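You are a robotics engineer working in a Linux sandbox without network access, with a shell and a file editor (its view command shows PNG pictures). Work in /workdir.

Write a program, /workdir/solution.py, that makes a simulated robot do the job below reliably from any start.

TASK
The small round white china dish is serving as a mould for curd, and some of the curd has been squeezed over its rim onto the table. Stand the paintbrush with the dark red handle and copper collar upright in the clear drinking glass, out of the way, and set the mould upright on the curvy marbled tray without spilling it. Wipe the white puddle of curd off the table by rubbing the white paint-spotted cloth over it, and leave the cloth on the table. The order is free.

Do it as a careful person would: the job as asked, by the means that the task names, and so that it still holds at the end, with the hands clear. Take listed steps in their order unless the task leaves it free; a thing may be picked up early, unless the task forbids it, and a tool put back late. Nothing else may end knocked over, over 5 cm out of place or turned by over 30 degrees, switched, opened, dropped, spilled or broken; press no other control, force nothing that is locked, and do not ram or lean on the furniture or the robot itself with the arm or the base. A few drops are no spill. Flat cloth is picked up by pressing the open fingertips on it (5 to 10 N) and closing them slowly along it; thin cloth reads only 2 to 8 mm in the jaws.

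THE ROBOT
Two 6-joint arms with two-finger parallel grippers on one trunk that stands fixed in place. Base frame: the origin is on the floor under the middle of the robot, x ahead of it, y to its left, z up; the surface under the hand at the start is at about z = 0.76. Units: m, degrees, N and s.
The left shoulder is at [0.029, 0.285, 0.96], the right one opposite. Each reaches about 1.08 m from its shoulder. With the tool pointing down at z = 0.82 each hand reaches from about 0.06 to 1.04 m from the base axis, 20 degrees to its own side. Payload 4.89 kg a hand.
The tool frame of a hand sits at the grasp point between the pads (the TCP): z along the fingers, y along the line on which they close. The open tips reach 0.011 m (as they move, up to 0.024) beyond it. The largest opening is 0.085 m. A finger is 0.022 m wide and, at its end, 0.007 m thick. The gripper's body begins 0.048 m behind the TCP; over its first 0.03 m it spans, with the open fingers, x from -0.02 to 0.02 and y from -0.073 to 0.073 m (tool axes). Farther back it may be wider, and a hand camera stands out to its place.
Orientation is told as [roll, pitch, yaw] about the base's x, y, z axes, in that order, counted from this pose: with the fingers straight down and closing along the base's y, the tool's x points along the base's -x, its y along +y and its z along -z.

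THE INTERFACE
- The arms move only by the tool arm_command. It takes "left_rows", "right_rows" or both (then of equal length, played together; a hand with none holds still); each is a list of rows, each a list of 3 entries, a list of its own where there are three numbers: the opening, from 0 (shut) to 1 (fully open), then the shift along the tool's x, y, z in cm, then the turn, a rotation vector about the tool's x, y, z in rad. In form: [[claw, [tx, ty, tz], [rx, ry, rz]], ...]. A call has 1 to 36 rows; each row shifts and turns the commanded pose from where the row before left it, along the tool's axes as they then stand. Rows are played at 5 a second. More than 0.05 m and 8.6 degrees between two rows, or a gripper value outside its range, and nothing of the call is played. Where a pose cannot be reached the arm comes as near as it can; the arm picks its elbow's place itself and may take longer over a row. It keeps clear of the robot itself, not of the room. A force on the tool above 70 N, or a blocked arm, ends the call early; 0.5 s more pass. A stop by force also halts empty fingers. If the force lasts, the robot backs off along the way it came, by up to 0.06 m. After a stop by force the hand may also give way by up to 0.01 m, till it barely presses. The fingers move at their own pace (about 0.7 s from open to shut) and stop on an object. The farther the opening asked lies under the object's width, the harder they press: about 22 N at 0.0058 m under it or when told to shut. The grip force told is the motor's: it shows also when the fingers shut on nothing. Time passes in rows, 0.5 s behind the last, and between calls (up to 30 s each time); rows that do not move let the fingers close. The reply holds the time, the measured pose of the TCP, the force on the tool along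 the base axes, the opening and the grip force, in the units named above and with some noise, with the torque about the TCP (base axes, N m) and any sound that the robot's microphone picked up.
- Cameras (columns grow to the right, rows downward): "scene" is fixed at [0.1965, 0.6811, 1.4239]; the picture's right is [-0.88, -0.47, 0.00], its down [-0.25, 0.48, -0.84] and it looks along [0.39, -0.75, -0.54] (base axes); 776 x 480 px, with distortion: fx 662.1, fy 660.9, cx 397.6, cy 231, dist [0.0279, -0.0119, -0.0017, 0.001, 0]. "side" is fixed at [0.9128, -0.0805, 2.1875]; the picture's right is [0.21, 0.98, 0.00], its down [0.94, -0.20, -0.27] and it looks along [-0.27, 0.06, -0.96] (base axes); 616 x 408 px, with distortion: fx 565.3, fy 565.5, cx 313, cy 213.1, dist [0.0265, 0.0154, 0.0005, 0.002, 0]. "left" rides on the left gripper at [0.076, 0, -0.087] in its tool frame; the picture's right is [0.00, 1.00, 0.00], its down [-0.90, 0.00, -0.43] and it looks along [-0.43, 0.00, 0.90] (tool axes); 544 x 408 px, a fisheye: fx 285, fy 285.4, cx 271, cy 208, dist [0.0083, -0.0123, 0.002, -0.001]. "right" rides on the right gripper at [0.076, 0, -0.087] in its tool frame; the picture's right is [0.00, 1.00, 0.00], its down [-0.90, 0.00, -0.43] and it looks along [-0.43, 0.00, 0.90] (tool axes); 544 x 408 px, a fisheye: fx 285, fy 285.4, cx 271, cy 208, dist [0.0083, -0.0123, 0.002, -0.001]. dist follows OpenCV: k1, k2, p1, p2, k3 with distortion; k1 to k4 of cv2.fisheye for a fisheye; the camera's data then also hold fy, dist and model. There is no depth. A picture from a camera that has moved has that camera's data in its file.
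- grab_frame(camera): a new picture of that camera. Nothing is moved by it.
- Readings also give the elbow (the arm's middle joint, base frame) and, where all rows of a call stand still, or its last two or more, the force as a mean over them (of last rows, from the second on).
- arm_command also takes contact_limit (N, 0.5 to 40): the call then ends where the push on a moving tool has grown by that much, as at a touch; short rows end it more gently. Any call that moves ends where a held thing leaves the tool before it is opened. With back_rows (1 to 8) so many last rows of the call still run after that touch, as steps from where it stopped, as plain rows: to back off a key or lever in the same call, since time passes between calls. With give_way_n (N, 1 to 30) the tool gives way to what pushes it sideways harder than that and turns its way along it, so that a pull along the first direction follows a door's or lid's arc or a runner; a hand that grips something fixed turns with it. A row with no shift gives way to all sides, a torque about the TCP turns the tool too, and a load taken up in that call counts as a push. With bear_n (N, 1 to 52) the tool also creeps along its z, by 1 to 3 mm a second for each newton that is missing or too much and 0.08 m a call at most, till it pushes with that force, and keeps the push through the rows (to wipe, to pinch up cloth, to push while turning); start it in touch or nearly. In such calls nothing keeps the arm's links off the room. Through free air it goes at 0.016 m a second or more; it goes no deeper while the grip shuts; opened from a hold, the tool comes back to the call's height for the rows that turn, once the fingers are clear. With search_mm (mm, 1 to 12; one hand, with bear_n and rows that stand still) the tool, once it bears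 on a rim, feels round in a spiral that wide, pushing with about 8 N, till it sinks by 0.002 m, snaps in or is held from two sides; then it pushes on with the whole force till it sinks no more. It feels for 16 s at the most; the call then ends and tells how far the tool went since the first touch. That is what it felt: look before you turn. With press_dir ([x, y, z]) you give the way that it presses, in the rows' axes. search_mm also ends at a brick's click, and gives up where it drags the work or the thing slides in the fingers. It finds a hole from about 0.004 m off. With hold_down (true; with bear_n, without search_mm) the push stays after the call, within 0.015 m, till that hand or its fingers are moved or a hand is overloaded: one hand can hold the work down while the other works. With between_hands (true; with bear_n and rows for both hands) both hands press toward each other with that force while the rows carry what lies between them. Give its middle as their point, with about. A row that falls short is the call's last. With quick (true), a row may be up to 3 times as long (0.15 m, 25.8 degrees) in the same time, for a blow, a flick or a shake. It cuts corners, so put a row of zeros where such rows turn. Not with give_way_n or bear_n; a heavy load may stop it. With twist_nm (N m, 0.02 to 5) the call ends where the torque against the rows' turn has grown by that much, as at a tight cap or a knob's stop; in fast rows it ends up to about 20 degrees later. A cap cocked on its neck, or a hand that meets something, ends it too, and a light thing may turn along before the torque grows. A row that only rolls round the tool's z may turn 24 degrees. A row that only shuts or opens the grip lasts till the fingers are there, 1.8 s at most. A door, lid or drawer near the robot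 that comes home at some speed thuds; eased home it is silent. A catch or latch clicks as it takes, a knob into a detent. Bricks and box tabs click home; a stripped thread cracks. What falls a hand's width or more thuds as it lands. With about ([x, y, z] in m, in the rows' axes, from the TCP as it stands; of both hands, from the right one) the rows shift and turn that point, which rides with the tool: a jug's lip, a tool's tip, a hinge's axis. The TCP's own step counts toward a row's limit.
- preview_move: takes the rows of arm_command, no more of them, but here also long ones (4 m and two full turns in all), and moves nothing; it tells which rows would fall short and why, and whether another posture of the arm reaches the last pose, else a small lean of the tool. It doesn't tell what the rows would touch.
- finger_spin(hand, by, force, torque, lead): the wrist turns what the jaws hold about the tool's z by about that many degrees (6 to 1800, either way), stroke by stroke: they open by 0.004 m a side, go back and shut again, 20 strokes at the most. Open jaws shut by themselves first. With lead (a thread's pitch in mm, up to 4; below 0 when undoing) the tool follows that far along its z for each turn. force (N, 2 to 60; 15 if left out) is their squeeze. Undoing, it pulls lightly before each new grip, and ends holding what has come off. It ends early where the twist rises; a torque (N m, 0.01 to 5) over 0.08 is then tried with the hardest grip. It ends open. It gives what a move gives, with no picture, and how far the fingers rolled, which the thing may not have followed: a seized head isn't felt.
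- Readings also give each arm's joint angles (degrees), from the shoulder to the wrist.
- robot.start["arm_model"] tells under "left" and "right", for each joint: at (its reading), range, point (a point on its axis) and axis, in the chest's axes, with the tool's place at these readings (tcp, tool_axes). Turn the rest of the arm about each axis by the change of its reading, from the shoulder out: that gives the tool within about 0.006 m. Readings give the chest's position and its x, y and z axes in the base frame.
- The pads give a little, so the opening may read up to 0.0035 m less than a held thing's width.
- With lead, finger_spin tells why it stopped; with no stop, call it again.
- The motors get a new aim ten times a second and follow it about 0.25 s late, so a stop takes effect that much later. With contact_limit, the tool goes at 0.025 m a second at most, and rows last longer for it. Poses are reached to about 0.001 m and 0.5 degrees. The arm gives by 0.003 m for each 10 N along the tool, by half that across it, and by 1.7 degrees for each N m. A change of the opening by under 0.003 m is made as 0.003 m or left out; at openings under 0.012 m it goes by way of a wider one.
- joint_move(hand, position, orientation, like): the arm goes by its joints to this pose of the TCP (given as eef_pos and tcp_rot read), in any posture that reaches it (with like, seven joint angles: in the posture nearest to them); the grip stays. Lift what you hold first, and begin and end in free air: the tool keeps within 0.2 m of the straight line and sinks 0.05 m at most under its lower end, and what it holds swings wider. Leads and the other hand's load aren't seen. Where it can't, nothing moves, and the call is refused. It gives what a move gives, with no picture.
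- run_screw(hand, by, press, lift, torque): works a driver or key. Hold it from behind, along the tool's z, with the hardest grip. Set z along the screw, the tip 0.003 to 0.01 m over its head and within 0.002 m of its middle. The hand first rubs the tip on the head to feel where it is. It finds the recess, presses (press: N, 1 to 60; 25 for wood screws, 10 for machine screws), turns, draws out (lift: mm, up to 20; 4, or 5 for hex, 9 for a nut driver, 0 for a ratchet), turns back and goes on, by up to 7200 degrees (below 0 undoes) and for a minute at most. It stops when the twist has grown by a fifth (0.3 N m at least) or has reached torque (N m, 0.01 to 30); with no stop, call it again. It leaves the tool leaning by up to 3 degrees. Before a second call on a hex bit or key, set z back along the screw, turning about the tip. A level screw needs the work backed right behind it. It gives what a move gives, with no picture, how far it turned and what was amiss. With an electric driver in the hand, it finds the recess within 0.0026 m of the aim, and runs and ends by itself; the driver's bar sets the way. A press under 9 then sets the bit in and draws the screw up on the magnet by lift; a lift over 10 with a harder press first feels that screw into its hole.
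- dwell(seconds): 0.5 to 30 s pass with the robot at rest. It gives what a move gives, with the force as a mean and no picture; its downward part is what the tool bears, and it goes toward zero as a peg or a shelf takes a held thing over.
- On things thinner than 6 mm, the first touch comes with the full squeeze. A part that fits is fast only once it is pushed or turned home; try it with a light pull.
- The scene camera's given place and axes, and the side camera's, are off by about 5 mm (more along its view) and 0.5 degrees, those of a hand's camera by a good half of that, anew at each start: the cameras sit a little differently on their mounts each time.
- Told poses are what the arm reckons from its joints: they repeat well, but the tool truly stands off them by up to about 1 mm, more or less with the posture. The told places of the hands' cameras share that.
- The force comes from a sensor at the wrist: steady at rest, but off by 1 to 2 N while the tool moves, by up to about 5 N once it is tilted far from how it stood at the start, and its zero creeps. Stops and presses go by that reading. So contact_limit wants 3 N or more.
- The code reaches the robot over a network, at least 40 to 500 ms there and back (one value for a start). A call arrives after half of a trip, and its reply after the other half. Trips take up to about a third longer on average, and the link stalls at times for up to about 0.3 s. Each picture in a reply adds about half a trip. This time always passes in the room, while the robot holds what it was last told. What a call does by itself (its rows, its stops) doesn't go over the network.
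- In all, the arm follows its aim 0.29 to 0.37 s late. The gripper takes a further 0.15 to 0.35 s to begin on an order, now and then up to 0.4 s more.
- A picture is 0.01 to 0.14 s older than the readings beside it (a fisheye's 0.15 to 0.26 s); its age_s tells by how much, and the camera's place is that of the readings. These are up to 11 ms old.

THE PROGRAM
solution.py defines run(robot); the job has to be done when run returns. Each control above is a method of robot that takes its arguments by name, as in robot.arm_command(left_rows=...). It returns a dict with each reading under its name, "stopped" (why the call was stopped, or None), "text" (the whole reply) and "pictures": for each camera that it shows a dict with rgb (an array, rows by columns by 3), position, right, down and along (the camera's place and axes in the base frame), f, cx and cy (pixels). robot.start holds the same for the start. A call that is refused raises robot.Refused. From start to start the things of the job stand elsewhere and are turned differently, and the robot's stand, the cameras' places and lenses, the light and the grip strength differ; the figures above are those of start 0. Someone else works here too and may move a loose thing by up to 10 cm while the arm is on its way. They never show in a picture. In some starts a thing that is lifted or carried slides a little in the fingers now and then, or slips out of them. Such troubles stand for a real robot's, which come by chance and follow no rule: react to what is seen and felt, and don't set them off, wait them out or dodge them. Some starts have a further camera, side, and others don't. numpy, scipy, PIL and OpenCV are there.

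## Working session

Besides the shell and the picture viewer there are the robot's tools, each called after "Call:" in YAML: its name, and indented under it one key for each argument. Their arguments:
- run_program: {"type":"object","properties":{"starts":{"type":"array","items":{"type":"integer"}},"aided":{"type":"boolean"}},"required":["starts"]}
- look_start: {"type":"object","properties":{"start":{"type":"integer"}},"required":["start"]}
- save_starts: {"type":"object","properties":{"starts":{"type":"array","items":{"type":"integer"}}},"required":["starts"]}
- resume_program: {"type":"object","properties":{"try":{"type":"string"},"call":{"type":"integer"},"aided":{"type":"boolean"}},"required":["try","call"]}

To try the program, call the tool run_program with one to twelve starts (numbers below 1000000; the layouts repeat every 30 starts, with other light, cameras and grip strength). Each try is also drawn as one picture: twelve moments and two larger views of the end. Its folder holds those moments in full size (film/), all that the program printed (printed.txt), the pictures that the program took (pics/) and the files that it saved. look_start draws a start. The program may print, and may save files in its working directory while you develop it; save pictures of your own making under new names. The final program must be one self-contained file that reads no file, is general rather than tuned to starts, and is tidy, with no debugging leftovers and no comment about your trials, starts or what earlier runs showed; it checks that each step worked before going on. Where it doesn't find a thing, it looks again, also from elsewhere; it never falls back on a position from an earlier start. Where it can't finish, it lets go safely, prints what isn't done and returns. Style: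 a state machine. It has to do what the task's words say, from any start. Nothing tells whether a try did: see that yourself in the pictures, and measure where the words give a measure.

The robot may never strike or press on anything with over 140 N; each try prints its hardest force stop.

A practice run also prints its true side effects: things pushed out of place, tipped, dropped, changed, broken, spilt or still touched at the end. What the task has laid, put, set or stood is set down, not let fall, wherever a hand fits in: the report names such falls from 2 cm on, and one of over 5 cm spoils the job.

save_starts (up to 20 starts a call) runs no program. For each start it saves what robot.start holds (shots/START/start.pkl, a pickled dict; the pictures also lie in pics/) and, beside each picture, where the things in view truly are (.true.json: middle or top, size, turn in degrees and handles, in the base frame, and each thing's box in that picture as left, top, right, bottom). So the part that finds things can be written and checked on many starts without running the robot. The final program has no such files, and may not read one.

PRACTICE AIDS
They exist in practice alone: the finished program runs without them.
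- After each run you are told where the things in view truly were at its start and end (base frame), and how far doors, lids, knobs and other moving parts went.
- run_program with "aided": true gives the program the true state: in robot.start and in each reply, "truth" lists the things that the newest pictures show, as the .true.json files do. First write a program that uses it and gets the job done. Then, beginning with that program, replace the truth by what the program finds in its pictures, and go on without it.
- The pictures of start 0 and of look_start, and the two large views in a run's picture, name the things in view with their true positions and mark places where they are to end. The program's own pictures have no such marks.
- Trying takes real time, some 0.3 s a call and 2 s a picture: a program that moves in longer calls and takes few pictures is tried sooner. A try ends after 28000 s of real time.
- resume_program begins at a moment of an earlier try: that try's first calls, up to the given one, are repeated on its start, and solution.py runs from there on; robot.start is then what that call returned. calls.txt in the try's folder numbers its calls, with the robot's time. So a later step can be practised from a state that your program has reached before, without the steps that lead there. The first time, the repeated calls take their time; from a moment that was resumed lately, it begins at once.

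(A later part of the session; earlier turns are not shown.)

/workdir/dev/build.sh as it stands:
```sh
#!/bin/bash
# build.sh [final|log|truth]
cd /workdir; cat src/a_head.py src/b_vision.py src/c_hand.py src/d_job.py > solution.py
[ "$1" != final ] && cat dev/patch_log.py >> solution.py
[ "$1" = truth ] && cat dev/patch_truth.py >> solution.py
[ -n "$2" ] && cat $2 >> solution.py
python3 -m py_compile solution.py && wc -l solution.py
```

```bash
cd /workdir && cat src/c_hand.py
```

```text
# ---------------------------------------------------------------- the arms

class Hand:
    """One arm with its gripper and its camera."""

    ARM_SPAN, ARM_OFFSET, WRIST_LINK, TOOL_LENGTH = 0.80, 0.127, 0.1, 0.242
    LENS = np.array([0.076, 0.0, -0.087])

    def __init__(self, robot, side):
        self.robot, self.side = robot, side
        self.sign = 1.0 if side == "left" else -1.0
        self.shoulder = np.add(robot.start["chest position"], robot.start["arm_model"][side]["point"][0])
        self.other_arm = self.shoulder * [1, -1, 1] + [0.065, self.sign * 0.065, 0.0]   # its lower end, when parked
        self.barred = []                    # poses that the arm fell short of
        self.reading = robot.start
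        self.opening = self.width
        self.lens_offset = np.zeros(3)
        self.load, self.trail = None, []    # what it holds, and the poses since it took that

    @property
    def pose(self):
        roll, pitch, yaw = self.reading[self.side + "_tcp_rot"]
        return Pose(np.array(self.reading[self.side + "_eef_pos"], float), tool_axes(yaw, pitch, roll))

    @property
    def width(self):
        return self.reading[self.side + "_grip_width"]

    # -- reach

    def bearing(self, point):
        """Azimuth in which the arm points when its wrist is over the point."""
        aside = np.arcsin(min(1.0, self.ARM_OFFSET / gap(point, self.shoulder)))
        return azimuth_of(point - self.shoulder) + self.sign * np.degrees(aside)

    def room_by_other_arm(self, pose):
        away = pose.position - np.outer([0.0, 0.5, 1.0], pose.axes[:, 2]) * self.TOOL_LENGTH - self.other_arm
        return np.linalg.norm(np.minimum(away, [np.inf, np.inf, 0.0]), axis=1).min() - 0.2

    def spare_reach(self, pose):
        """How far this pose is from the limits of the arm's range; below 0 it is not to be used."""
        along = pose.axes[:, 2]
        wrist = pose.position - along * self.TOOL_LENGTH
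        across = heading(self.bearing(wrist) + 90.0)
        link = unit(np.cross(along, across))
        joint = wrist + self.sign * across * self.ARM_OFFSET - link * self.WRIST_LINK
        twist = azimuth_of([-pose.axes[:, 0] @ link, -pose.axes[:, 0] @ np.cross(link, along)])
        span = np.linalg.norm(joint - self.shoulder)
        barred = any(np.linalg.norm(pose.position - bad.position) < 0.04 and turn_between(pose, bad) < 15
                     for bad in self.barred)
        if barred or abs(twist) > 160 or abs(along @ across) > 0.88 or joint[2] < TABLE + 0.125:
            return -1.0
        return min(self.ARM_SPAN - span, span - 0.22, self.room_by_other_arm(pose))

    def off_other_arm(self, pose):
        outward = unit(at(pose.position - self.other_arm, 0.0))
        while self.room_by_other_arm(pose) < 0.0:
            pose = shifted(pose, outward * 0.005)
        return pose

    def within_reach(self, pose):
        """The pose, taken off the other arm and drawn in toward the shoulder as far as need be."""
        pose = self.off_other_arm(pose)
        inward = unit(at(self.shoulder - pose.position, 0.0))
        poses = (shifted(pose, inward * pull) for pull in np.arange(0.0, 0.4, 0.01))
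        return next((nearer for nearer in poses if self.spare_reach(nearer) >= 0), pose)

    def viewpoint(self, point, height, slant, turn):
        """A pose from which the camera sees the point past the fingers, at more of a slant where reach is short."""
        azimuth = self.bearing(point) + turn
        for slant in np.arange(slant, 60.0, 5.0):
            axes = tool_axes(azimuth, 10.0 - slant)
            lens = axes @ self.LENS
            back = np.tan(np.radians(slant)) * (height + lens[2] - point[2])
            pose = self.off_other_arm(Pose(at(point - heading(azimuth) * back - lens, height), axes))
            if self.spare_reach(pose) >= 0:
                break
        return self.within_reach(pose)

    # -- rows

    def row(self, shift=(0, 0, 0), turn=(0, 0, 0)):
        return [min(1.0, self.opening / FULL_OPENING), [100.0 * float(s) for s in shift], [float(t) for t in turn]]

    def rows_to(self, goal, step, turn_step, eased=True):
        """Rows along the straight line to the goal, none longer than step and turn_step."""
        position, axes = self.pose
        shift = goal.position - position
        turn = Rotation.from_matrix(axes.T @ goal.axes).as_rotvec()
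        steps = max(np.linalg.norm(shift) / step, np.degrees(np.linalg.norm(turn)) / turn_step)
        count = max(1, int(np.ceil(steps + (2 if eased else 0))))
        index = np.arange(count)
        shares = np.minimum(np.minimum(index + 1, count - index), 3.0 if eased else 1.0)
        rows = []
        for share in shares / shares.sum():
            rows.append(self.row(axes.T @ shift * share, turn * share))
            axes = axes @ Rotation.from_rotvec(turn * share).as_matrix()
        return rows

    def play(self, rows, **options):
        """Play rows; True if they ran to their end. To lose the load is a setback."""
        for first in range(0, len(rows), 36):
            self.reading = self.robot.arm_command(**{self.side + "_rows": rows[first:first + 36]}, **options)
            if self.load and self.width < 0.0015:
                lost, self.load = self.load, None
                raise Setback("the %s is not in the fingers" % lost)
            if self.reading["stopped"]:
                return False
        return True

    # -- moves

    def move(self, goal, step=0.035, turn_step=6.0):
        """Move straight through free air."""
        if not self.play(self.rows_to(goal, step, turn_step)):
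            raise Setback("the %s arm was stopped: %s" % (self.side, self.reading["stopped"]))
        self.check_arrival(goal)
        self.trail.append(self.pose)

    def feel(self, goal, step=0.003, force=4.0):
        """Move slowly toward the goal; True if something was touched on the way."""
        touched = not self.play(self.rows_to(goal, step, 3.0, eased=False), contact_limit=force)
        if not touched:
            self.check_arrival(goal)
        return touched

    def check_arrival(self, goal):
        if np.linalg.norm(self.pose.position - goal.position) > 0.012:
            self.barred.append(goal)
            raise Setback("the %s arm fell short of its goal" % self.side)

    def nudge(self, shift):
        self.play([self.row(self.pose.axes.T @ shift), self.row(), self.row()])

    def withdraw(self, distance):
        self.move(shifted(self.pose, -self.pose.axes[:, 2] * distance), step=0.015)

    def rise(self):
        position, axes = self.pose
        if position[2] < TRAVEL_HEIGHT - 0.01:
            self.move(self.within_reach(Pose(at(position, TRAVEL_HEIGHT), axes)))

    def get_clear(self):
        """Back out and up as far as that goes."""
        if self.pose.position[2] < TABLE + 0.2:
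            self.play(self.rows_to(shifted(self.pose, -self.pose.axes[:, 2] * 0.06), 0.015, 6.0))
        position, axes = self.pose
        self.play(self.rows_to(self.within_reach(Pose(at(position, max(position[2], TRAVEL_HEIGHT)), axes)), 0.02, 6.0))

    def travel(self, goal):
        """Go to a pose over the top of everything that stands on the table."""
        turn = turn_between(self.pose, goal)
        if gap(self.pose.position, goal.position) > 0.03 or turn > 15:
            self.rise()
            over = self.within_reach(Pose(at(goal.position, max(goal.position[2], TRAVEL_HEIGHT)), goal.axes))
            if turn > 50:
                middle = (self.pose.position + over.position) / 2
                twists = [wrap(azimuth_of(pose.axes[:, 1]) - 90.0 - self.bearing(pose.position))
                          for pose in (self.pose, over)]
                self.move(self.within_reach(Pose(middle, tool_axes(self.bearing(middle) + np.mean(twists)))))
            if np.linalg.norm(over.position - goal.position) > 0.002:
                self.move(over)
        self.move(goal)

    def park(self):
        self.travel(Pose(self.shoulder + [0.36, self.sign * 0.22, 0.17], tool_axes(self.sign * 20.0)))

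    # -- the grip

    def take(self, load):
        self.opening = 0.0
        self.play([self.row()])
        self.load, self.trail = load, [self.pose]
        self.play([self.row()] * 2)

    def pinch_up(self):
        """Press the open fingertips on what lies under them and close them slowly along it."""
        for _ in range(6):
            rows = [self.row()] * 3
            for self.opening in np.append(np.arange(min(self.width, self.opening), 0.0, -0.0042), [0.0] * 4):
                rows.append(self.row())
            if self.play(rows, bear_n=7.0):
                break
            self.opening = self.width

    def release(self, *openings):
        self.load = None
        for self.opening in openings:
            self.play([self.row()] * 4)

    def put_back(self):
        """Retrace the way since the grasp as far as it goes, then set the load down and let go."""
        way = [shifted(self.trail[0], UP * 0.012)] + self.trail[1:]
        while way and self.play(self.rows_to(way.pop(), 0.018, 3.0)):
            continue
        self.feel(Pose(at(self.pose.position, TABLE), self.pose.axes), force=3.0)
        self.release(self.width + 0.02)

    # -- the camera

    def look(self):
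        self.play([self.row()] * 2)
        picture = self.robot.grab_frame(camera=self.side)["pictures"][self.side]
        return View(picture, self.pose, self.width, self.lens_offset)

    def scan(self, poses):
        """Views from these poses, which also serve to find how the camera sits on its mount."""
        self.opening = FULL_OPENING
        views = []
        for pose in poses:
            self.travel(self.within_reach(pose))
            views.append(self.look())
        error = camera_offset(views)
        self.lens_offset += error
        for view in views:
            view.place += view.pose.axes @ error
        return views
```

```bash
cd /workdir && sed -n 1,330p src/d_job.py
```

```text
# ---------------------------------------------------------------- planning

BRUSH_OPENING, REGRASP_OPENING, DISH_OPENING, CLOTH_OPENING = 0.034, 0.042, 0.026, 0.068
THICK_OF_HANDLE = 0.116                     # from the brush's foot
PINCH_DEPTH = 0.0105                        # the fingertips stay above the curd
CARRY_FLOOR = TRAY_RIM + 0.015              # the dish is carried low
UPRIGHT = 24.0                              # the most that the brush is left to lean

# The hand faces the azimuth; the brush leans to that side of it, its handle at_rim from the glass's axis.
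Stance = namedtuple("Stance", "azimuth side lean at_rim")


def brush_grip(brush, floor, tilt, along):
    """Pose that takes a lying brush so far along its handle, the tool leaning by tilt over the bristles."""
    axes = turn_onto(unit(at(brush.axis, 0.0)), brush.axis) @ tool_axes(azimuth_of(brush.axis), tilt)
    position = brush.foot + brush.axis * along - axes[:, 2] * 0.014
    corner = FINGER_TIP * abs(axes[2, 2]) + FINGER_HALF_WIDTH * abs(axes[2, 0])
    return Pose(at(position, max(position[2], floor + corner)), axes)


def laying_pose(held, brush):
    """Pose in which the held brush lies like the given one."""
    axes = tool_axes(azimuth_of(brush.axis))
    axes = turn_onto(axes @ held.axis, brush.axis) @ axes
    return Pose(brush.foot - axes @ held.foot, axes)


def standing_grip(brush, azimuth, tilt):
    """Pose that takes a brush which leans in the glass."""
    axes = turn_onto(UP, brush.axis) @ tool_axes(azimuth, -tilt)
    return Pose(brush.foot + brush.axis * 0.125 - axes[:, 2] * 0.012, axes)


def standing_pose(held, glass, stance):
    """Pose in which the held brush stands on the glass's floor and rests on the rim, its foot near the same wall."""
    toward, slope = heading(stance.azimuth + stance.side), np.tan(np.radians(stance.lean))
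    axes = tool_axes(stance.azimuth, -45.0)
    axes = turn_onto(UP, unit(UP + toward * slope)) @ turn_onto(axes @ held.axis, UP) @ axes
    foot = at(glass, GLASS_FLOOR) + toward * (stance.at_rim - slope * (GLASS_RIM - GLASS_FLOOR))
    return Pose(foot - axes @ held.foot, axes)


def over_glass(held, glass, stance, height):
    """The standing pose, raised and taken off the rim."""
    return shifted(standing_pose(held, glass, stance._replace(at_rim=0.016)), UP * height)


def dish_grip(dish, floor, azimuth, facing):
    """Pose that pinches the dish's wall on the side of the azimuth; facing is 1 or -1."""
    axes = tool_axes(azimuth - 90.0 * facing, 0.0, -DISH_FLARE * facing)
    rim = at(dish, floor + DISH_HEIGHT) + heading(azimuth) * (DISH_RADIUS - 0.0015)
    return Pose(rim - axes[:, 2] * (FINGER_TIP - PINCH_DEPTH), axes)


def spiral(radius, pitch=0.005, step=0.008):
    """Steps of a path that winds outward to the radius and ends with a full circle."""
    path, angle = [np.zeros(3)], 0.0
    while angle < 360.0 * (radius / pitch + 1.0):
        reach = min(radius, 0.004 + pitch * angle / 360.0)
        path.append(heading(angle) * reach)
        angle += min(40.0, np.degrees(step / reach))
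    return np.diff(path, axis=0)


def elsewhere(seen, known, tolerance=0.012):
    """A thing is seen, but away from its known place; of a brush, the foot counts."""
    return seen is not None and gap(np.ravel(seen), np.ravel(known)) > tolerance


def best_of(options, merit, purpose):
    """The option of the highest merit; a merit of minus infinity rules one out."""
    options = list(options)
    merits = [merit(*option) for option in options]
    if max(merits) == -np.inf:
        raise Setback("there is no way to " + purpose)
    return options[int(np.argmax(merits))]


class Scene:
    """What is known of the things on the table; None stands for a thing that has to be looked for."""

    def __init__(self):
        self.glass = self.dish = self.tray = self.brush = self.cloth = self.curd = None
        self.cloth_home = self.wiped_place = None
        self.clutter, self.ornament = [], []

    def update(self, views):
        finders = {"glass": find_glass, "dish": find_dish, "tray": self.find_tray, "cloth": self.find_cloth}
        for name, find in finders.items():
            place = find(views)
            if place is not None:
                setattr(self, name, place)
        standing = None if self.glass is None else find_standing_brush(views, self.glass)
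        self.brush = standing or find_lying_brush(views) or self.brush
        puddle = find_puddle(views, self.dish) if self.curd is None else None
        if puddle is not None:
            self.curd, self.wiped_place = [puddle], at(puddle.mean(axis=0), TABLE)
        if self.cloth_home is None and self.cloth is not None and self.curd:
            away = self.cloth - self.wiped_place
            self.cloth_home = self.wiped_place + unit(away) * max(0.2, np.linalg.norm(away))
        self.clutter = find_clutter(views)

    def find_tray(self, views, near=None):
        tray = find_tray(views, near)
        if tray is not None:
            self.ornament = find_ornament(views, tray) or self.ornament
        return tray

    def find_dish(self, views, near):
        return find_dish(views, near, self.floor_under(near))

    def find_cloth(self, views, near=None):
        """Without a place to look, it is sought wherever it may have been left, and then everywhere."""
        known = [place for place in (self.cloth, self.cloth_home, self.wiped_place) if place is not None]
        finds = (find_cloth(views, place, self.glass) for place in (known + [None] if near is None else [near]))
        return next((cloth for cloth in finds if cloth is not None), None)

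    def brush_stands(self):
        return self.brush is not None and lean_of(self.brush.axis) < 60.0

    def dish_on_tray(self):
        return self.dish is not None and self.tray is not None and gap(self.dish, self.tray) < 0.022

    def cloth_is_needed(self):
        """Curd is left, or the cloth lies where it would hide some."""
        return self.curd != [] or self.cloth is None or gap(self.cloth, self.wiped_place) < 0.14

    def floor_under(self, place):
        if gap(place, self.tray) < TRAY_LOBE + 0.03:
            return TRAY_FLOOR if gap(place, self.tray) < 0.022 else (TRAY_FLOOR + TRAY_RIM) / 2
        on_cloth = self.cloth is not None and gap(place, self.cloth) < CLOTH_RADIUS + 0.02
        return TABLE + CLOTH_THICKNESS * on_cloth

    def posts(self, *but):
        posts = []
        if self.glass is not None and "glass" not in but:
            posts.append(Post(self.glass, GLASS_RADIUS + 0.002, GLASS_RIM))
        if self.dish is not None and "dish" not in but:
            posts.append(Post(self.dish, DISH_RADIUS, TRAY_FLOOR + DISH_HEIGHT))
        if self.brush is not None and "brush" not in but:
            posts += [Post(point, 0.012, point[2] + 0.004) for point in points_of(self.brush)]
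        return posts

    def low_things(self):
        """Posts for the things that the hands pass over, but that nothing is to be laid on."""
        things = [(self.tray, 0.15), (self.cloth, 0.12), (self.wiped_place, 0.06)]
        return [Post(place, radius, TRAY_RIM) for place, radius in things if place is not None]

    def room(self, balls, *but):
        """Merit of the room round sets of balls; what is only suspected to stand near lowers it."""
        sure = clearance(balls, self.posts(*but))
        if sure.min() < 0.004:
            return -np.inf
        rooms = np.minimum([sure, clearance(balls, self.clutter), clearance(balls, self.ornament)], 0.04)
        return (rooms.min(axis=1) + rooms.mean(axis=1)) @ [1.5, 0.7, 1.0]

    def rating(self, hand, poses, opening, *but):
        """Merit of a set of poses, by reach and room, with a liking for the left hand."""
        reach = min(hand.spare_reach(pose) for pose in poses)
        if reach < 0:
            return -np.inf
        balls = np.array([gripper_balls(pose, opening) for pose in poses])
        return min(reach, 0.04) + 0.02 * hand.sign + self.room(balls, *but)

    def grip_rating(self, hand, grip):
        return self.rating(hand, [grip, shifted(grip, UP * 0.1)], BRUSH_OPENING, "brush")

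    def stances(self, hand, held, at_rim=BRUSH_AT_RIM):
        """Ways to stand the held brush with their merits: it stays best where it leans a little, sideways."""
        straight = azimuth_of(self.glass - hand.shoulder) + hand.sign * 7.0
        leans = ((90, 8, 0.0), (-90, 8, 0.0), (180, 8, 0.05), (180, 18, 0.15))
        for turn, (side, lean, drawback) in product(range(-40, 41, 10), leans):
            stance = Stance(straight + turn, side, lean, at_rim)
            pose, over = standing_pose(held, self.glass, stance), over_glass(held, self.glass, stance, 0.1)
            if pose.axes[2, 2] < -0.2 and pose.position[2] > GLASS_RIM + 0.025:
                rating = self.rating(hand, [pose, over], BRUSH_OPENING, "glass", "brush")
                yield rating - 0.0003 * abs(turn) - drawback, stance

    def dish_routes(self, hand, start, azimuth, facing):
        """Ways to carry the dish low to the tray, with their merits: a place in between, and the pinch from there on."""
        start, goal = at(start, 0.0), at(self.tray, 0.0)
        for turn in (0.0, 40.0, -40.0, 80.0, -80.0):
            pinch = (azimuth + turn, facing)
            ends = [dish_grip(goal, TRAY_FLOOR + up, *pinch) for up in (0.0, 0.08)]
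            ending = self.rating(hand, ends, DISH_OPENING, "dish") - 0.0003 * abs(turn)
            if ending == -np.inf:
                continue
            grips = [dish_grip((0, 0), CARRY_FLOOR, azimuth + part, facing) for part in np.linspace(0, turn, 10)[1:]]
            balls = np.array([[*gripper_balls(grip, 0.01), (0, 0, CARRY_FLOOR + DISH_RADIUS, DISH_RADIUS)] for grip in grips])
            balls = np.vstack([balls, balls[[-1] * 16]])
            for share, aside in product((0.0, 0.25, 0.5), (0.0, 0.06, -0.06, 0.12, -0.12, 0.2, -0.2)):
                via = start + (goal - start) * share + np.cross(UP, unit(goal - start)) * aside
                places = np.vstack([np.linspace(start, via, 10)[1:], np.linspace(via, goal, 16)])
                if min(hand.spare_reach(shifted(grips[index], places[index])) for index in (3, 8)) >= 0:
                    room = self.room(balls + np.pad(places, ((0, 0), (0, 1)))[:, None], "dish")
                    yield ending + room - 0.2 * (gap(start, via) + gap(via, goal)), (via, pinch)


def top_merit(rated):
    return max((merit for merit, _ in rated), default=-np.inf)


def top_choice(rated, purpose):
    return best_of([(-np.inf, None), *rated], lambda merit, _: merit, purpose)[1]


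# ---------------------------------------------------------------- the job

class Job:
    """The state machine: each state is a method that returns the next state."""

    CHORES = {"brush": "the brush is not standing in the glass",
              "dish": "the mould is not on the tray",
              "puddle": "the puddle is not wiped up"}
    TRIES, REGRASPS, WIPES, SETBACKS = 9, 6, 4, 20

    def __init__(self, robot):
        self.robot, self.scene = robot, Scene()
        self.hands = [Hand(robot, "left"), Hand(robot, "right")]
        self.hand = self.hands[0]
        self.done, self.count, self.misses = set(), Counter(), Counter()
        self.held = self.stance = self.pinch = None

    def run(self):
        state = self.survey
        while state:
            try:
                state = state()
            except (Setback, self.robot.Refused) as setback:
                print("Setback:", setback)
                self.count["setbacks"] += 1
                state = self.recover if self.count["setbacks"] < self.SETBACKS + 3 else None
        for chore, text in self.CHORES.items():
            if chore not in self.done:
                print("Not done:", text)

    # -- helpers

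    def use(self, hand):
        """Make this the working hand, with the other one out of its way."""
        self.hand = hand
        for other in self.hands:
            if other is not hand and other.sign * other.pose.position[1] < abs(other.shoulder[1]) + 0.2:
                other.park()
        return hand

    def look_at(self, point, height=TRAVEL_HEIGHT, slant=10.0, turn=0.0):
        hand = self.use(self.hand)
        pose = hand.viewpoint(point, height, slant, turn)
        if clearance(gripper_balls(pose, hand.opening), self.scene.posts() + self.scene.clutter) < 0.03:
            pose = hand.viewpoint(point, TRAVEL_HEIGHT, slant, turn)
        hand.travel(pose)
        return hand.look()

    def locate(self, name, find, near, height=TRAVEL_HEIGHT):
        """Look for a thing from above its last place, then from either side."""
        for slant, turn in ((10.0, 0.0), (25.0, 35.0), (25.0, -35.0)):
            found = find([self.look_at(near, height, slant, turn)], near)
            if found is not None:
                setattr(self.scene, name, found)
                return found
        setattr(self.scene, name, None)
        self.hand = self.hand if self.hand.load else self.other_hand()
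        raise Setback("the %s is not where it was" % name)

    def other_hand(self):
        return next(hand for hand in self.hands if hand is not self.hand)

    def still_there(self, name, seen, tolerance=0.012):
        """Take in a last look. A thing that has moved is not there; one that cannot be made out, only at first."""
        self.misses[name] = self.misses[name] + 1 if seen is None else 0
        if seen is None:
            return self.misses[name] > 1
        known = getattr(self.scene, name)
        setattr(self.scene, name, seen)
        return not elsewhere(seen, known, tolerance)

    def again(self, step):
        """Count a repeat of a step that may not go on for ever."""
        self.count[step] += 1
        if self.count[step] % 5 == 0:
            raise Setback("no headway with " + step)

    def best_stance(self):
        at_rim = BRUSH_AT_RIM + 0.002 + 0.001 * min(self.count["regrasps"], 2)
        return top_choice(self.scene.stances(self.hand, self.held, at_rim), "stand the brush")

    # -- states that steer

    def survey(self):
        """Look over the whole table with both hands, from other places each time."""
        shift = np.array([(0.0, 0.0, 0.04), (0.07, 0.07, 0.0), (-0.05, -0.07, 0.02)][self.count["surveys"] % 3])
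        self.count["surveys"] += 1
        views = []
        for hand in sorted(self.hands, key=lambda hand: hand.sign * hand.pose.position[1]):
            views += hand.scan([Pose(shift + [x, 0.165 * hand.sign - 0.035, TRAVEL_HEIGHT], tool_axes(0.0, pitch))
                                for x, pitch in ((0.4, 0.0), (0.62, 0.0), (0.8, -12.0))])
        self.scene.update(views)
        return self.choose

    def choose(self):
        scene = self.scene
        plans = (("brush", self.check_brush if scene.brush_stands() else self.pick_brush, scene.brush, scene.glass),
                 ("dish", self.check_dish if scene.dish_on_tray() else self.pick_dish, scene.dish, scene.tray),
                 ("puddle", self.pinch_cloth if scene.cloth_is_needed() else self.check_table, scene.cloth, scene.curd))
        for chore, state, *needed in plans:
            if chore not in self.done and self.count[chore] < self.TRIES:
                missing = any(thing is None for thing in needed)
                self.count[chore] += 3 if missing else 1
                return self.survey if missing else state
        return self.finish if self.count["reviews"] else self.review

    def review(self):
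        """What was done early is checked once more."""
        self.count["reviews"] += 1
        for chore in self.done - {"puddle"}:
            self.done.remove(chore)
            del self.count[chore]
        return self.choose

    def recover(self):
        for hand in self.hands:
            if hand.load:
                hand.put_back()
            hand.get_clear()
        return self.survey if self.count["setbacks"] < self.SETBACKS else None

    def finish(self):
        for hand in self.hands:
            hand.rise()
```

```bash
cd /workdir && sed -n '331,$p' src/d_job.py
```

```text
        if "brush" in self.done and lean_of(self.scene.brush.axis) > UPRIGHT:
            print("The brush stands in the glass, but leans by %.0f degrees" % lean_of(self.scene.brush.axis))

    # -- the brush

    def pick_brush(self):
        scene = self.scene
        self.hand.opening = BRUSH_OPENING
        middle = scene.brush.foot + scene.brush.axis * 0.09
        brush = self.locate("brush", find_lying_brush, middle, TABLE + 0.17)

        floor = min(scene.floor_under(middle), TABLE + CLOTH_THICKNESS)

        def merit(hand, tilt, along):
            """A grip in which the brush cannot be stood will still do for laying it elsewhere."""
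            grip = brush_grip(brush, floor, tilt, along)
            onward = top_merit(scene.stances(hand, in_tool(grip, brush))) + 0.004 * tilt
            return scene.grip_rating(hand, grip) + max(onward, along - 0.001 * abs(tilt) - 1.0)

        options = product(self.hands, (45.0, 37.0, 30.0, 22.0, 0.0, -22.0, -45.0), (THICK_OF_HANDLE, 0.075, 0.04))
        hand, *hold = best_of(options, merit, "take the brush")
        self.use(hand).opening = BRUSH_OPENING
        hand.travel(shifted(brush_grip(brush, floor, *hold), UP * 0.1))
        if not self.still_there("brush", find_lying_brush([hand.look()], middle)):
            return self.choose
        brush = scene.brush
        grip = brush_grip(brush, floor, *hold)
        if hand.feel(shifted(grip, UP * 0.025), step=0.005):
            raise Setback("the hand met something above the brush")
        if not self.still_there("brush", find_lying_brush([hand.look()], middle), 0.02):
            return self.choose
        if hand.feel(grip, step=0.005):
            hand.nudge(UP * 0.001)
        self.held, scene.brush = in_tool(hand.pose, brush), None
        hand.take("brush")
        hand.move(shifted(hand.pose, UP * 0.05), step=0.015)
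        self.held = find_held_brush(hand.look(), self.held) or self.held
        return self.carry_brush

    def lay_brush(self):
        """Lay the brush on a free part of the table, the way round that suits a hand which reaches the glass."""
        scene, hand = self.scene, self.hand
        brushes = [Stick(np.array([x, y, TABLE + 0.004]) - heading(azimuth) * 0.09, heading(azimuth))
                   for x, y, azimuth in product((0.45, 0.55, 0.65, 0.75), (-0.24, -0.12, 0.0, 0.12), range(0, 360, 30))]
        grips = [brush_grip(brush, TABLE, 45.0, THICK_OF_HANDLE) for brush in brushes]
        takers = {taker: top_merit(scene.stances(taker, in_tool(grips[0], brushes[0]))) for taker in self.hands}

        def merit(brush, grip):
            room = clearance(np.pad(points_of(brush), ((0, 0), (0, 1))), scene.posts() + scene.low_things())
            onward = max(scene.grip_rating(taker, grip) + standing for taker, standing in takers.items())
            return onward + scene.grip_rating(hand, laying_pose(self.held, brush)) if room > 0.01 else -np.inf

        brush, _ = best_of(zip(brushes, grips), merit, "bring the brush to the glass")
        pose = laying_pose(self.held, brush)
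        hand.travel(shifted(pose, UP * 0.05))
        hand.feel(shifted(pose, -UP * 0.005), step=0.004, force=3.0)
        hand.release(BRUSH_OPENING)
        scene.brush = brush
        hand.withdraw(0.07)
        return self.choose

    def carry_brush(self):
        scene, hand = self.scene, self.hand
        if top_merit(scene.stances(hand, self.held)) == -np.inf:
            return self.lay_brush
        self.stance = self.best_stance()
        hand.travel(over_glass(self.held, scene.glass, self.stance, 0.1))
        view = hand.look()
        self.held = find_held_brush(view, self.held) or self.held
        seen = find_glass([view], scene.glass)
        if self.still_there("glass", seen):
            return self.lower_brush
        self.again("reaching the glass")
        if seen is None:
            self.locate("glass", find_glass, at(scene.glass, GLASS_RIM))
        return self.carry_brush

    def lower_brush(self):
        scene, hand = self.scene, self.hand
        for _ in range(3):
            hand.move(over_glass(self.held, scene.glass, self.stance, 0.06), step=0.008, turn_step=3.0)
            view, expected = hand.look(), self.held
            self.held = find_held_brush(view, expected) or expected
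            if np.linalg.norm(self.held.foot - expected.foot) < 0.005:
                break
        if self.still_there("glass", find_glass([view], scene.glass)):
            return self.stand_brush
        self.again("reaching the glass")
        hand.move(shifted(hand.pose, UP * 0.05), step=0.012)
        return self.carry_brush

    def stand_brush(self):
        scene, hand = self.scene, self.hand
        pose = standing_pose(self.held, scene.glass, self.stance)
        if hand.feel(over_glass(self.held, scene.glass, self.stance, 0.014), step=0.005, force=3.0):
            raise Setback("the brush met something above the floor of the glass")
        hand.move(shifted(pose, UP * 0.006), step=0.005)
        hand.feel(shifted(pose, -UP * 0.02), step=0.001, force=3.0)
        hand.nudge(UP * 0.0005)
        scene.brush = in_base(hand.pose, self.held)
        hand.release(0.009, 0.014, 0.038)
        hand.withdraw(0.07)
        return self.check_brush

    def check_brush(self):
        scene = self.scene
        self.hand.opening = FULL_OPENING
        views = []
        for turn in (30.0, -30.0, 0.0):
            views.append(self.look_at(at(scene.glass, GLASS_RIM), slant=40.0, turn=turn))
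            glass = find_glass(views, scene.glass) if len(views) > 1 else None
            scene.brush = None if glass is None else find_standing_brush(views, glass)
            if scene.brush:
                break
        else:
            raise Setback("the brush is not to be seen in the glass")
        scene.glass = glass
        if lean_of(scene.brush.axis) > UPRIGHT and self.count["regrasps"] < self.REGRASPS:
            return self.straighten_brush
        self.done.add("brush")
        return self.choose

    def straighten_brush(self):
        scene, brush = self.scene, self.scene.brush
        self.count["regrasps"] += 1

        def grip_for(hand, turn, tilt):
            return standing_grip(brush, hand.bearing(scene.glass) + turn, tilt)

        def merit(hand, turn, tilt):
            grip = grip_for(hand, turn, tilt)
            rating = scene.rating(hand, [grip, shifted(grip, -grip.axes[:, 2] * 0.06)], REGRASP_OPENING, "brush")
            if rating == -np.inf or grip.axes[2, 2] > -0.38:
                return -np.inf
            rating += top_merit(scene.stances(hand, in_tool(grip, brush)))
            return rating - 0.001 * abs(tilt - 45.0) - 0.0003 * abs(turn)

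        option = best_of(product(self.hands, range(-60, 61, 15), (60.0, 45.0, 36.0, 27.0)), merit, "straighten the brush")
        hand, grip = self.use(option[0]), grip_for(*option)
        hand.opening = REGRASP_OPENING
        hand.travel(shifted(grip, UP * 0.04 - grip.axes[:, 2] * 0.09))
        hand.move(shifted(grip, -grip.axes[:, 2] * 0.05), step=0.02)
        if elsewhere(find_glass([hand.look()], scene.glass), scene.glass):
            hand.withdraw(0.04)
            return self.check_brush
        if hand.feel(grip, step=0.005, force=3.0):
            raise Setback("the hand met something at the glass")
        self.held, scene.brush = in_tool(hand.pose, brush), None
        hand.take("brush")
        hand.move(shifted(hand.pose, brush.axis * 0.025 + UP * 0.004), step=0.005)
        self.stance = self.best_stance()
        return self.lower_brush

    # -- the dish

    def pick_dish(self):
        scene = self.scene
        self.hand.opening = FULL_OPENING
        self.locate("tray", scene.find_tray, scene.tray)
        dish = self.locate("dish", scene.find_dish, scene.dish)
        floor = scene.floor_under(dish)

        def merit(hand, azimuth, facing):
            grips = [dish_grip(dish, floor + up, azimuth, facing) for up in (0.0, 0.08)]
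            rating = scene.rating(hand, grips, DISH_OPENING, "dish")
            rating -= 0.0002 * abs(wrap(azimuth - 90.0 * facing - hand.bearing(dish)))
            return rating if rating == -np.inf else rating + top_merit(scene.dish_routes(hand, dish, azimuth, facing))

        hand, *self.pinch = best_of(product(self.hands, range(0, 360, 20), (1, -1)), merit, "carry the dish to the tray")
        self.use(hand).opening = DISH_OPENING
        for height in (0.09, 0.028):
            grip = dish_grip(scene.dish, floor, *self.pinch)
            hand.travel(shifted(grip, -grip.axes[:, 2] * height))
            if not self.still_there("dish", scene.find_dish([hand.look()], scene.dish)):
                return self.choose
        grip = dish_grip(scene.dish, floor, *self.pinch)
        hand.move(shifted(grip, -grip.axes[:, 2] * 0.02), step=0.008)
        if hand.feel(grip, step=0.004, force=3.0):
            raise Setback("the fingers met the dish")
        hand.take("dish")
        hand.move(dish_grip(scene.dish, CARRY_FLOOR, *self.pinch), step=0.008)
        scene.dish = None
        return self.carry_dish

    def carry_dish(self):
        """Look at the tray from short of it and from over it; if it has moved, plan the way anew."""
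        scene, hand = self.scene, self.hand
        start = hand.pose.position - dish_grip((0, 0), CARRY_FLOOR, *self.pinch).position
        via, self.pinch = top_choice(scene.dish_routes(hand, start, *self.pinch), "carry the dish to the tray")
        hand.move(dish_grip(via, CARRY_FLOOR, *self.pinch), step=0.018, turn_step=4.0)
        for place in (scene.tray + unit(at(via - scene.tray, 0.0)) * min(0.12, gap(via, scene.tray)), scene.tray):
            hand.move(dish_grip(place, CARRY_FLOOR, *self.pinch), step=0.018)
            view = hand.look().without(Post(place, DISH_RADIUS + 0.006, CARRY_FLOOR + DISH_HEIGHT))
            seen = scene.find_tray([view], scene.tray)
            if elsewhere(seen, scene.tray, 0.015):
                scene.tray = seen
                self.again("reaching the tray")
                return self.carry_dish
        return self.set_dish

    def set_dish(self):
        scene, hand = self.scene, self.hand
        hand.move(dish_grip(scene.tray, TRAY_RIM + 0.004, *self.pinch), step=0.008)
        standing = dish_grip(scene.tray, TRAY_FLOOR, *self.pinch)
        touched = hand.feel(shifted(standing, -UP * 0.012), step=0.002, force=3.0)
        if not touched or hand.pose.position[2] > standing.position[2] + 0.012:
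            raise Setback("the dish did not come down on the floor of the tray")
        hand.release(0.018)
        hand.withdraw(0.09)
        scene.dish = scene.tray
        return self.check_dish

    def check_dish(self):
        scene = self.scene
        self.hand.opening = FULL_OPENING
        self.locate("dish", scene.find_dish, scene.dish)
        self.locate("tray", scene.find_tray, scene.tray)
        if scene.dish_on_tray():
            self.done.add("dish")
        return self.choose

    # -- the puddle

    def pinch_cloth(self):
        scene = self.scene
        self.hand.opening = CLOTH_OPENING
        places = (self.locate("cloth", scene.find_cloth, scene.cloth), scene.wiped_place, scene.cloth_home)

        def merit(hand, yaw):
            poses = [Pose(at(place, TABLE + up), tool_axes(yaw)) for place, up in product(places, (0.02, 0.15))]
            return scene.rating(hand, poses, CLOTH_OPENING) - 0.0002 * abs(yaw)

        hand, yaw = best_of(product(self.hands, range(-90, 91, 15)), merit, "take the cloth")
        self.use(hand).opening = CLOTH_OPENING
        hand.travel(Pose(at(scene.cloth, TABLE + 0.07), tool_axes(yaw)))
        if not self.still_there("cloth", scene.find_cloth([hand.look()], scene.cloth), 0.03):
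            return self.choose
        hand.move(Pose(at(scene.cloth, TABLE + 0.05), tool_axes(yaw)), step=0.012)
        if not hand.feel(shifted(hand.pose, -UP * 0.045), step=0.004, force=5.0):
            raise Setback("the fingers did not meet the cloth")
        hand.pinch_up()
        hand.take("cloth")
        return self.wipe

    def bring_cloth(self, place):
        """Lift the cloth clear, carry it to the place and lower it till it bears there."""
        hand = self.hand
        start, axes = hand.pose
        way = np.array([gripper_balls(Pose(point, axes), 0.0)
                        for point in np.linspace(at(start, TABLE + 0.05), at(place, TABLE + 0.05), 10)])
        height = TABLE + 0.15 if clearance(way, self.scene.posts()).min() > 0.02 else TRAVEL_HEIGHT
        hand.move(Pose(at(start, height), axes), step=0.02)
        hand.move(Pose(at(place, height), axes), step=0.025)
        hand.move(Pose(at(place, TABLE + 0.06), axes), step=0.015)
        hand.feel(Pose(at(place, TABLE + 0.02), axes), step=0.004, force=4.0)

    def wipe(self):
        hand = self.hand
        for patch in self.scene.curd:
            middle = (patch.min(axis=0) + patch.max(axis=0)) / 2
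            self.bring_cloth(middle)
            steps = spiral(np.linalg.norm(patch - middle, axis=1).max() + 0.01)
            if not hand.play([hand.row(hand.pose.axes.T @ step * [1, 1, 0]) for step in steps], bear_n=8.0):
                raise Setback("the rubbing was stopped: %s" % hand.reading["stopped"])
        self.count["wipes"] += 1
        self.scene.curd = []
        return self.lay_cloth

    def lay_cloth(self):
        scene, hand = self.scene, self.hand
        self.bring_cloth(scene.cloth_home)
        hand.release(CLOTH_OPENING)
        scene.cloth = scene.cloth_home
        hand.withdraw(0.1)
        return self.check_table

    def check_table(self):
        scene = self.scene
        self.hand.opening = FULL_OPENING
        cloth = self.locate("cloth", scene.find_cloth, scene.cloth)
        if scene.cloth_is_needed():
            return self.choose
        for hand, turn in product((self.hand, self.other_hand()), (0.0, 40.0)):
            self.use(hand).opening = FULL_OPENING
            view = self.look_at(scene.wiped_place, TABLE + 0.23, turn=turn)
            smears = find_smears(view, scene.wiped_place, scene.posts() + [Post(cloth, CLOTH_RADIUS, TABLE)])
            if smears is not None:
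                break
        else:
            raise Setback("the wiped place cannot be made out")
        scene.curd = smears
        if not smears:
            self.done.add("puddle")
        elif self.count["wipes"] >= self.WIPES:
            self.count["puddle"] = self.TRIES
        return self.choose


def run(robot):
    Job(robot).run()
```

```bash
cd /workdir && cat dev/trouble.py dev/sc1.py dev/patch_log.py dev/tr.sh; ls runs | tail -5; ls dev
```

```text
# deliberate troubles, by the left hand's start place
import os
SC=[None]
_play=Hand.play
def play(self,rows,**o):
    sc=SC[0]
    if sc and sc[0]=='drop' and self.load==sc[1] and len(rows)>3 and not o.get('contact_limit'):
        sc[2]-=1
        if sc[2]==0:
            k=min(36,int(len(rows)*sc[3])); _play(self,rows[:k],**o); z=[0,0,0]
            self.robot.arm_command(**{self.side+'_rows':[[0.3 if sc[1]!='dish' else 0.2,z,z]]*4})
            if sc[1]=='dish': self.robot.arm_command(**{self.side+'_rows':[[0.2,[0,0,-0.5],z]]})
            return _play(self,[[0,z,z]]*5)
    return _play(self,rows,**o)
Hand.play=play
_locate=Job.locate
def locate(self,name,find,near,*a):
    r=_locate(self,name,find,near,*a); sc=SC[0]
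    if sc and sc[0]=='move' and name in sc[1]:
        d=np.array(sc[1].pop(name)+[0]); r=Stick(r.foot+d,r.axis) if name=='brush' else r+d; setattr(self.scene,name,r)
    return r
Job.locate=locate
_carry=Job.carry_brush
def carry_brush(self):
    sc=SC[0]
    if sc and sc[0]=='move' and 'glass' in sc[1]: self.scene.glass=self.scene.glass+(sc[1].pop('glass')+[0])
    return _carry(self)
Job.carry_brush=carry_brush
_stance=Job.best_stance
def best_stance(self):
    st=_stance(self); sc=SC[0]
    if sc and sc[0]=='lean' and sc[1]: side=sc[1].pop(); return st._replace(side=side,lean=-7,at_rim=0.0)
    return st
Job.best_stance=best_stance
_run=run
_init=Job.__init__
def init(self,robot):
    _init(self,robot); self.done|=SKIP
Job.__init__=init
def run(robot):
    key=int(np.argmin(np.linalg.norm(np.array([[0.5332, 0.174, 1.1075, 0.5997, -0.2683, 1.1646], [0.5202, 0.2087, 1.0699, 0.5255, -0.1949, 1.0745], [0.5867, 0.2277, 1.0719, 0.5667, -0.2627, 1.1272], [0.6092, 0.2794, 1.1216, 0.5039, -0.2461, 1.0971], [0.5304, 0.1796, 1.1332, 0.5212, -0.2055, 1.1307], [0.5242, 0.1993, 1.1062, 0.5705, -0.2546, 1.1011], [0.5437, 0.1376, 1.1324, 0.5912, -0.2517, 1.0938], [0.5269, 0.192, 1.0731, 0.59, -0.2633, 1.1586], [0.5348, 0.1666, 1.0899, 0.6471, -0.3439, 1.1246], [0.4671, 0.0818, 1.1454, 0.5849, -0.3336, 1.1231], [0.5155, 0.2201, 1.0816, 0.5719, -0.2149, 1.0724], [0.528, 0.188, 1.1608, 0.5203, -0.2086, 1.1158], [0.5356, 0.1642, 1.1411, 0.6091, -0.302, 1.1056], [0.5348, 0.168, 1.1725, 0.5277, -0.1874, 1.1599], [0.5424, 0.2937, 1.1194, 0.6533, -0.2652, 1.0766], [0.5575, 0.2634, 1.1474, 0.5287, -0.1862, 1.1184], [0.5228, 0.2027, 1.1585, 0.5727, -0.3401, 1.1445], [0.5239, 0.2005, 1.1082, 0.5864, -0.1785, 1.1246], [0.4678, 0.0771, 1.1529, 0.4734, -0.3007, 1.1543], [0.6574, 0.358, 1.1015, 0.5404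, -0.1503, 1.0982], [0.5861, 0.294, 1.0882, 0.5441, -0.2659, 1.1625], [0.5306, 0.1794, 1.1696, 0.5083, -0.2367, 1.112], [0.5298, 0.1843, 1.1488, 0.4965, -0.2598, 1.1676], [0.5348, 0.1669, 1.1042, 0.4686, -0.3076, 1.1402], [0.5693, 0.3215, 1.1213, 0.5007, -0.2521, 1.1651], [0.5083, 0.2359, 1.1041, 0.6701, -0.2724, 1.0715], [0.6514, 0.3216, 1.1067, 0.5933, -0.2939, 1.1384], [0.5259, 0.1942, 1.1234, 0.5155, -0.2192, 1.146], [0.5089, 0.2347, 1.1452, 0.5844, -0.2964, 1.1151], [0.5124, 0.2274, 1.1696, 0.5307, -0.1807, 1.1688]])-(robot.start['left_eef_pos']+robot.start['right_eef_pos']),axis=1)))
    SC[0]=SCEN[key%len(SCEN)]; print('scenario',SC[0]); _run(robot)
SKIP={'puddle'}
SCEN=[['drop','brush',1,0.9],['drop','brush',3,0.6],['drop','brush',4,0.7],['drop','brush',5,0.5],['drop','dish',2,0.7],['drop','dish',3,0.3],
 ['lean',[0,90,180]],['lean',[-90,45]],['move',{'brush':[-0.07,-0.06],'glass':[0.07,0.07],'dish':[0.06,-0.07],'tray':[0.03,-0.09]}],['move',{'brush':[0.02,0.09],'glass':[-0.09,0.02],'dish':[-0.03,0.02],'tray':[-0.09,0.02]}]]


# ================= development only =================
import pickle, sys, json, traceback
class Spy:
    def __init__(s, robot):
        s.r=robot; s.start=robot.start; s.Refused=robot.Refused; s.last=robot.start; s.log=[]; s.f=open('trace.txt','w'); s.n=0; s.T={}; s.note(robot.start)
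    def note(s,r):
        for t in r.get('truth',[]):
            if t['name']!='brush tuft': s.T[t['name']]=t
        s.tufts=[t['centre'] for t in r.get('truth',[]) if t['name']=='brush tuft']
    def where(s):
        return '/'.join(f.name for f in traceback.extract_stack()[:-2] if f.name not in('run','<module>','play','call') and 'solution' in f.filename)
    def __getattr__(s,name):
        def call(**k):
            r=getattr(s.r,name)(**k); s.n+=1; s.note(r); w=s.where()
            if 'left_eef_pos' in r: s.last=r
            L=s.last; tr=''
            if 'truth' in r:
                now={t['name']:t for t in r['truth']}
                for n in ('dark red round brush','water glass','china mixing dish','marbled tray','blotting cloth'):
                    if n in now: tr+=' %s%s%s'%(n.split()[-1][:2],str(now[n]['centre']).replace(' ',''),now[n].get('tilt',''))
            if name=='arm_command':
                h='left' if 'left_rows' in k else 'right'
                o={a:b for a,b in k.items() if 'rows' not in a}
                s.f.write('%d %s %s n%d %s t%.0f %s %s F%s w%.4f g%.0f q%s %s |%s\n'%(s.n,w,h[0],len(k[h+'_rows']),o or '',L['clock'],L[h+'_eef_pos'],L[h+'_tcp_rot'],L[h+'_force'],L[h+'_grip_width'],L[h+'_finger_force'],[round(q) for q in L[h+'_joint angles']],r['stopped'] or '',tr))
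                extra=[x for x in r if not x.startswith(('left','right','chest')) and x not in('stopped','text','clock','truth','pictures')]
                if extra: s.f.write('    EXTRA %s\n'%{x:r[x] for x in extra})
            elif name=='grab_frame':
                c=k['camera']
                s.log.append(dict(n=s.n,where=w,cam=c,pic=r['pictures'][c],T=dict(s.T),tufts=s.tufts,read={a:b for a,b in L.items() if a.startswith(('left','right'))}))
                s.f.write('%d %s LOOK %s |%s\n'%(s.n,w,c,tr))
            s.f.flush()
            return r
        return call
SPY=None
def run(robot):
    global SPY
    SPY=Spy(robot)
    try: Job(SPY).run()
    finally:
        for e in SPY.log:
            e['pic']=dict(e['pic']); e['pic']['png']=cv2.imencode('.png',np.asarray(e['pic'].pop('rgb')))[1]
        pickle.dump(SPY.log,open('log.pkl','wb'))
def _t(n):
    t=SPY.T.get(n); return None if t is None else np.array(t['centre'],float)
_BEST=[0]
_peak0,_search0=Chart.peak,search
def _peak(self,score,least): _BEST[0]=max(_BEST[0],float(score.max())); return _peak0(self,score,least)
def search(*a,**k):
    r=_search0(*a,**k); _BEST[0]=max(_BEST[0],r[1]); return r
Chart.peak=_peak
def _wrap(name,describe):
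    f=globals()[name]
    def g(*a,**k):
        _BEST[0]=0; r=f(*a,**k)
        try: d='None' if r is None else describe(r,*a)
        except Exception as e: d='?'
        SPY.f.write('   SEE %s %s s%.3f\n'%(name[5:],d,_BEST[0])); return r
    globals()[name]=g
def _e(p,n,k=2):
    t=_t(n); return str(np.round(p[:k],3)) if t is None else 'err'+str(np.round((p-t)[:k]*1000).astype(int))
def _b(b): return _e(b.foot+b.axis*0.0885,'dark red round brush',3)+' lean %.0f/%s'%(lean_of(b.axis),SPY.T.get('dark red round brush',{}).get('tilt'))
_wrap('find_glass',lambda r,*a:_e(r,'water glass'))
_wrap('find_dish',lambda r,*a:_e(r,'china mixing dish'))
_wrap('find_cloth',lambda r,*a:_e(r,'blotting cloth'))
_wrap('find_tray',lambda r,*a:_e(r+heading(SPY.T['marbled tray']['yaw']+90)*0.046 if 'marbled tray' in SPY.T else r,'marbled tray'))
_wrap('find_lying_brush',lambda r,*a:_b(r))
_wrap('find_standing_brush',lambda r,*a:_b(r))
_wrap('find_held_brush',lambda r,v,h:_b(in_base(v.pose,r))+' d%s'%np.round((r.foot-h.foot)*1000))
_wrap('find_puddle',lambda r,*a:'%d %s'%(len(r)*0.0225,np.round(r.mean(0),3)))
_wrap('find_smears',lambda r,v,m,p:str([(int(len(s)*0.5625),*np.round((s.mean(0)-m[:2])*1000).astype(int).tolist()) for s in r]))
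#!/bin/bash
# tr.sh RUN : condensed trace without looks
grep -E "^[0-9]+ " /workdir/runs/$1/trace.txt | grep -v -E "/look |LOOK" | cut -d'|' -f1| sed -E 's/locate\/locate\/look_at/L/; s/ F\[[^]]*\]//; s/ t[0-9]+ / /; s/stopped in row.*changed by as much.*/STOP/' | cut -c1-170
017_start83
017_start86
017_start90
018_start83
019_start83
base.py
build.sh
cam.py
data.py
exp_lean.py
feas.py
logs.py
m_state.py
mont.py
moves.py
patch_log.py
patch_truth.py
rep.py
sc1.py
t_brush.py
t_cal.py
t_cl2.py
t_cl3.py
t_cl4.py
t_cl5.py
t_cloth.py
t_hover.py
t_hover2.py
t_last.py
t_plan.py
t_prev.py
t_pud.py
t_relay.py
t_ring.py
t_smear.py
t_tray.py
table.py
tr.sh
trouble.py
var_wipe.py
```

```bash
cd /workdir && sed -i 's/(-0.24, -0.12, 0.0, 0.12), range(0, 360, 30))\]/(-0.24, -0.14, -0.04, 0.06), range(0, 360, 30))]/' src/d_job.py && cat dev/trouble.py dev/sc1.py > /tmp/p.py && dev/build.sh log /tmp/p.py && cat dev/t_relay.py && (time python3 dev/t_relay.py 1 | tail -35)
```

```text
1467 solution.py
import sys,time,pickle,json,glob,numpy as np
exec(''.join(open('/workdir/src/'+f).read() for f in ('a_head.py','b_vision.py','c_hand.py','d_job.py')))
class R: pass
class Stop(Exception): pass
rng=np.random.default_rng(int(sys.argv[1])); C=Counter()
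for n in range(30):
    r=R(); r.start=pickle.load(open(f'/workdir/shots/{n}/start.pkl','rb')); T={}
    for f in glob.glob(f'/workdir/shots/{n}/pics/*.true.json'):
        j=json.load(open(f))
        for t in (j if isinstance(j,list) else j.get('things',j.get('truth'))): T[t['name']]=t
    tab=np.array(T['white table']['top']); J=Job(r); S=J.scene
    S.glass=np.array(T['water glass']['centre']); S.dish=np.array(T['china mixing dish']['centre']); S.cloth=tab+[-0.137,-0.387,0]; S.wiped_place=tab+[-0.343,-0.382,0]
    S.tray=tab+[0.03,-0.184,0]; S.ornament=[Post(tab+[0.105,-0.192,0],0.034,0.82)]; S.clutter=[Post(tab+[0.115,-0.645,0],0.05,0.93)]
    brush=Stick(tab+[0.021,-0.188-0.0885,0.022],np.array([0,1.,0]))
    if int(sys.argv[1])%2:
        while True:
            u=rng.uniform(); ax=heading(rng.uniform(0,360)); p=at(S.tray*u+S.glass*(1-u)+rng.normal(size=3)*0.05,TABLE+0.004); brush=Stick(p-ax*0.09,ax)
            if clearance(np.pad(points_of(brush),((0,0),(0,1))),S.posts()+S.ornament+S.clutter)>0.004: break
    else:
        for _ in range(99):
            p=S.glass+heading(rng.uniform(-60,30))*0.1
            if gap(p,S.dish)>0.09 and gap(p,S.tray)>0.13 and gap(p,S.clutter[0].centre)>0.1: S.glass=p; break
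    G=[]
    def trav(s,goal): G.append((s,goal)); raise Stop
    Hand.travel=trav; Job.use=lambda s,h:(setattr(s,'hand',h),h)[1]; Job.locate=lambda s,*a:s.scene.brush
    S.brush=brush; o=''; t0=time.time()
    try:
        try: J.pick_brush()
        except Stop: pass
        J.held=in_tool(shifted(G[-1][1],-UP*0.1),brush); S.brush=None
        if top_merit(S.stances(J.hand,J.held))==-np.inf:
            o='relay %s'%J.hand.side
            try: J.lay_brush()
            except Stop: pass
            b=in_base(shifted(G[-1][1],-UP*0.05),J.held); o+=' to %s az%d'%((b.foot+b.axis*0.09).round(2),azimuth_of(b.axis))
    except Setback as e: o+=' '+str(e)
    if o: print(n,o,'glass',S.glass[:2].round(2),'brush',(brush.foot+0.09*brush.axis)[:2].round(2),int(azimuth_of(brush.axis)),'%.0fs'%(time.time()-t0))
1 relay left to [ 0.45 -0.14  0.76] az29 glass [0.84 0.06] brush [0.85 0.14] -62 0s
2 relay left to [0.45 0.06 0.76] az0 glass [ 0.93 -0.05] brush [0.86 0.01] 48 0s
7 relay left to [0.45 0.06 0.76] az0 glass [ 0.93 -0.03] brush [0.83 0.08] -37 0s
8 relay left to [ 0.45 -0.24  0.76] az29 glass [ 0.88 -0.09] brush [0.76 0.08] -29 0s
9 relay left to [0.45 0.06 0.76] az0 glass [ 0.68 -0.34] brush [ 0.62 -0.28] -83 0s
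12 relay left to [ 0.45 -0.24  0.76] az59 glass [ 0.79 -0.11] brush [0.79 0.04] -47 0s
16 relay left to [ 0.45 -0.14  0.76] az0 glass [ 0.89 -0.2 ] brush [0.82 0.03] -10 0s
17 relay left to [ 0.45 -0.24  0.76] az29 glass [ 0.88 -0.11] brush [0.79 0.06] -29 0s
23 relay left to [ 0.45 -0.24  0.76] az89 glass [ 0.88 -0.06] brush [ 0.81 -0.03] -69 0s
25  there is no way to take the brush glass [ 0.92 -0.09] brush [ 0.91 -0.01] -157 0s
real	0m9.332s
user	0m9.453s
sys	0m0.076s
```

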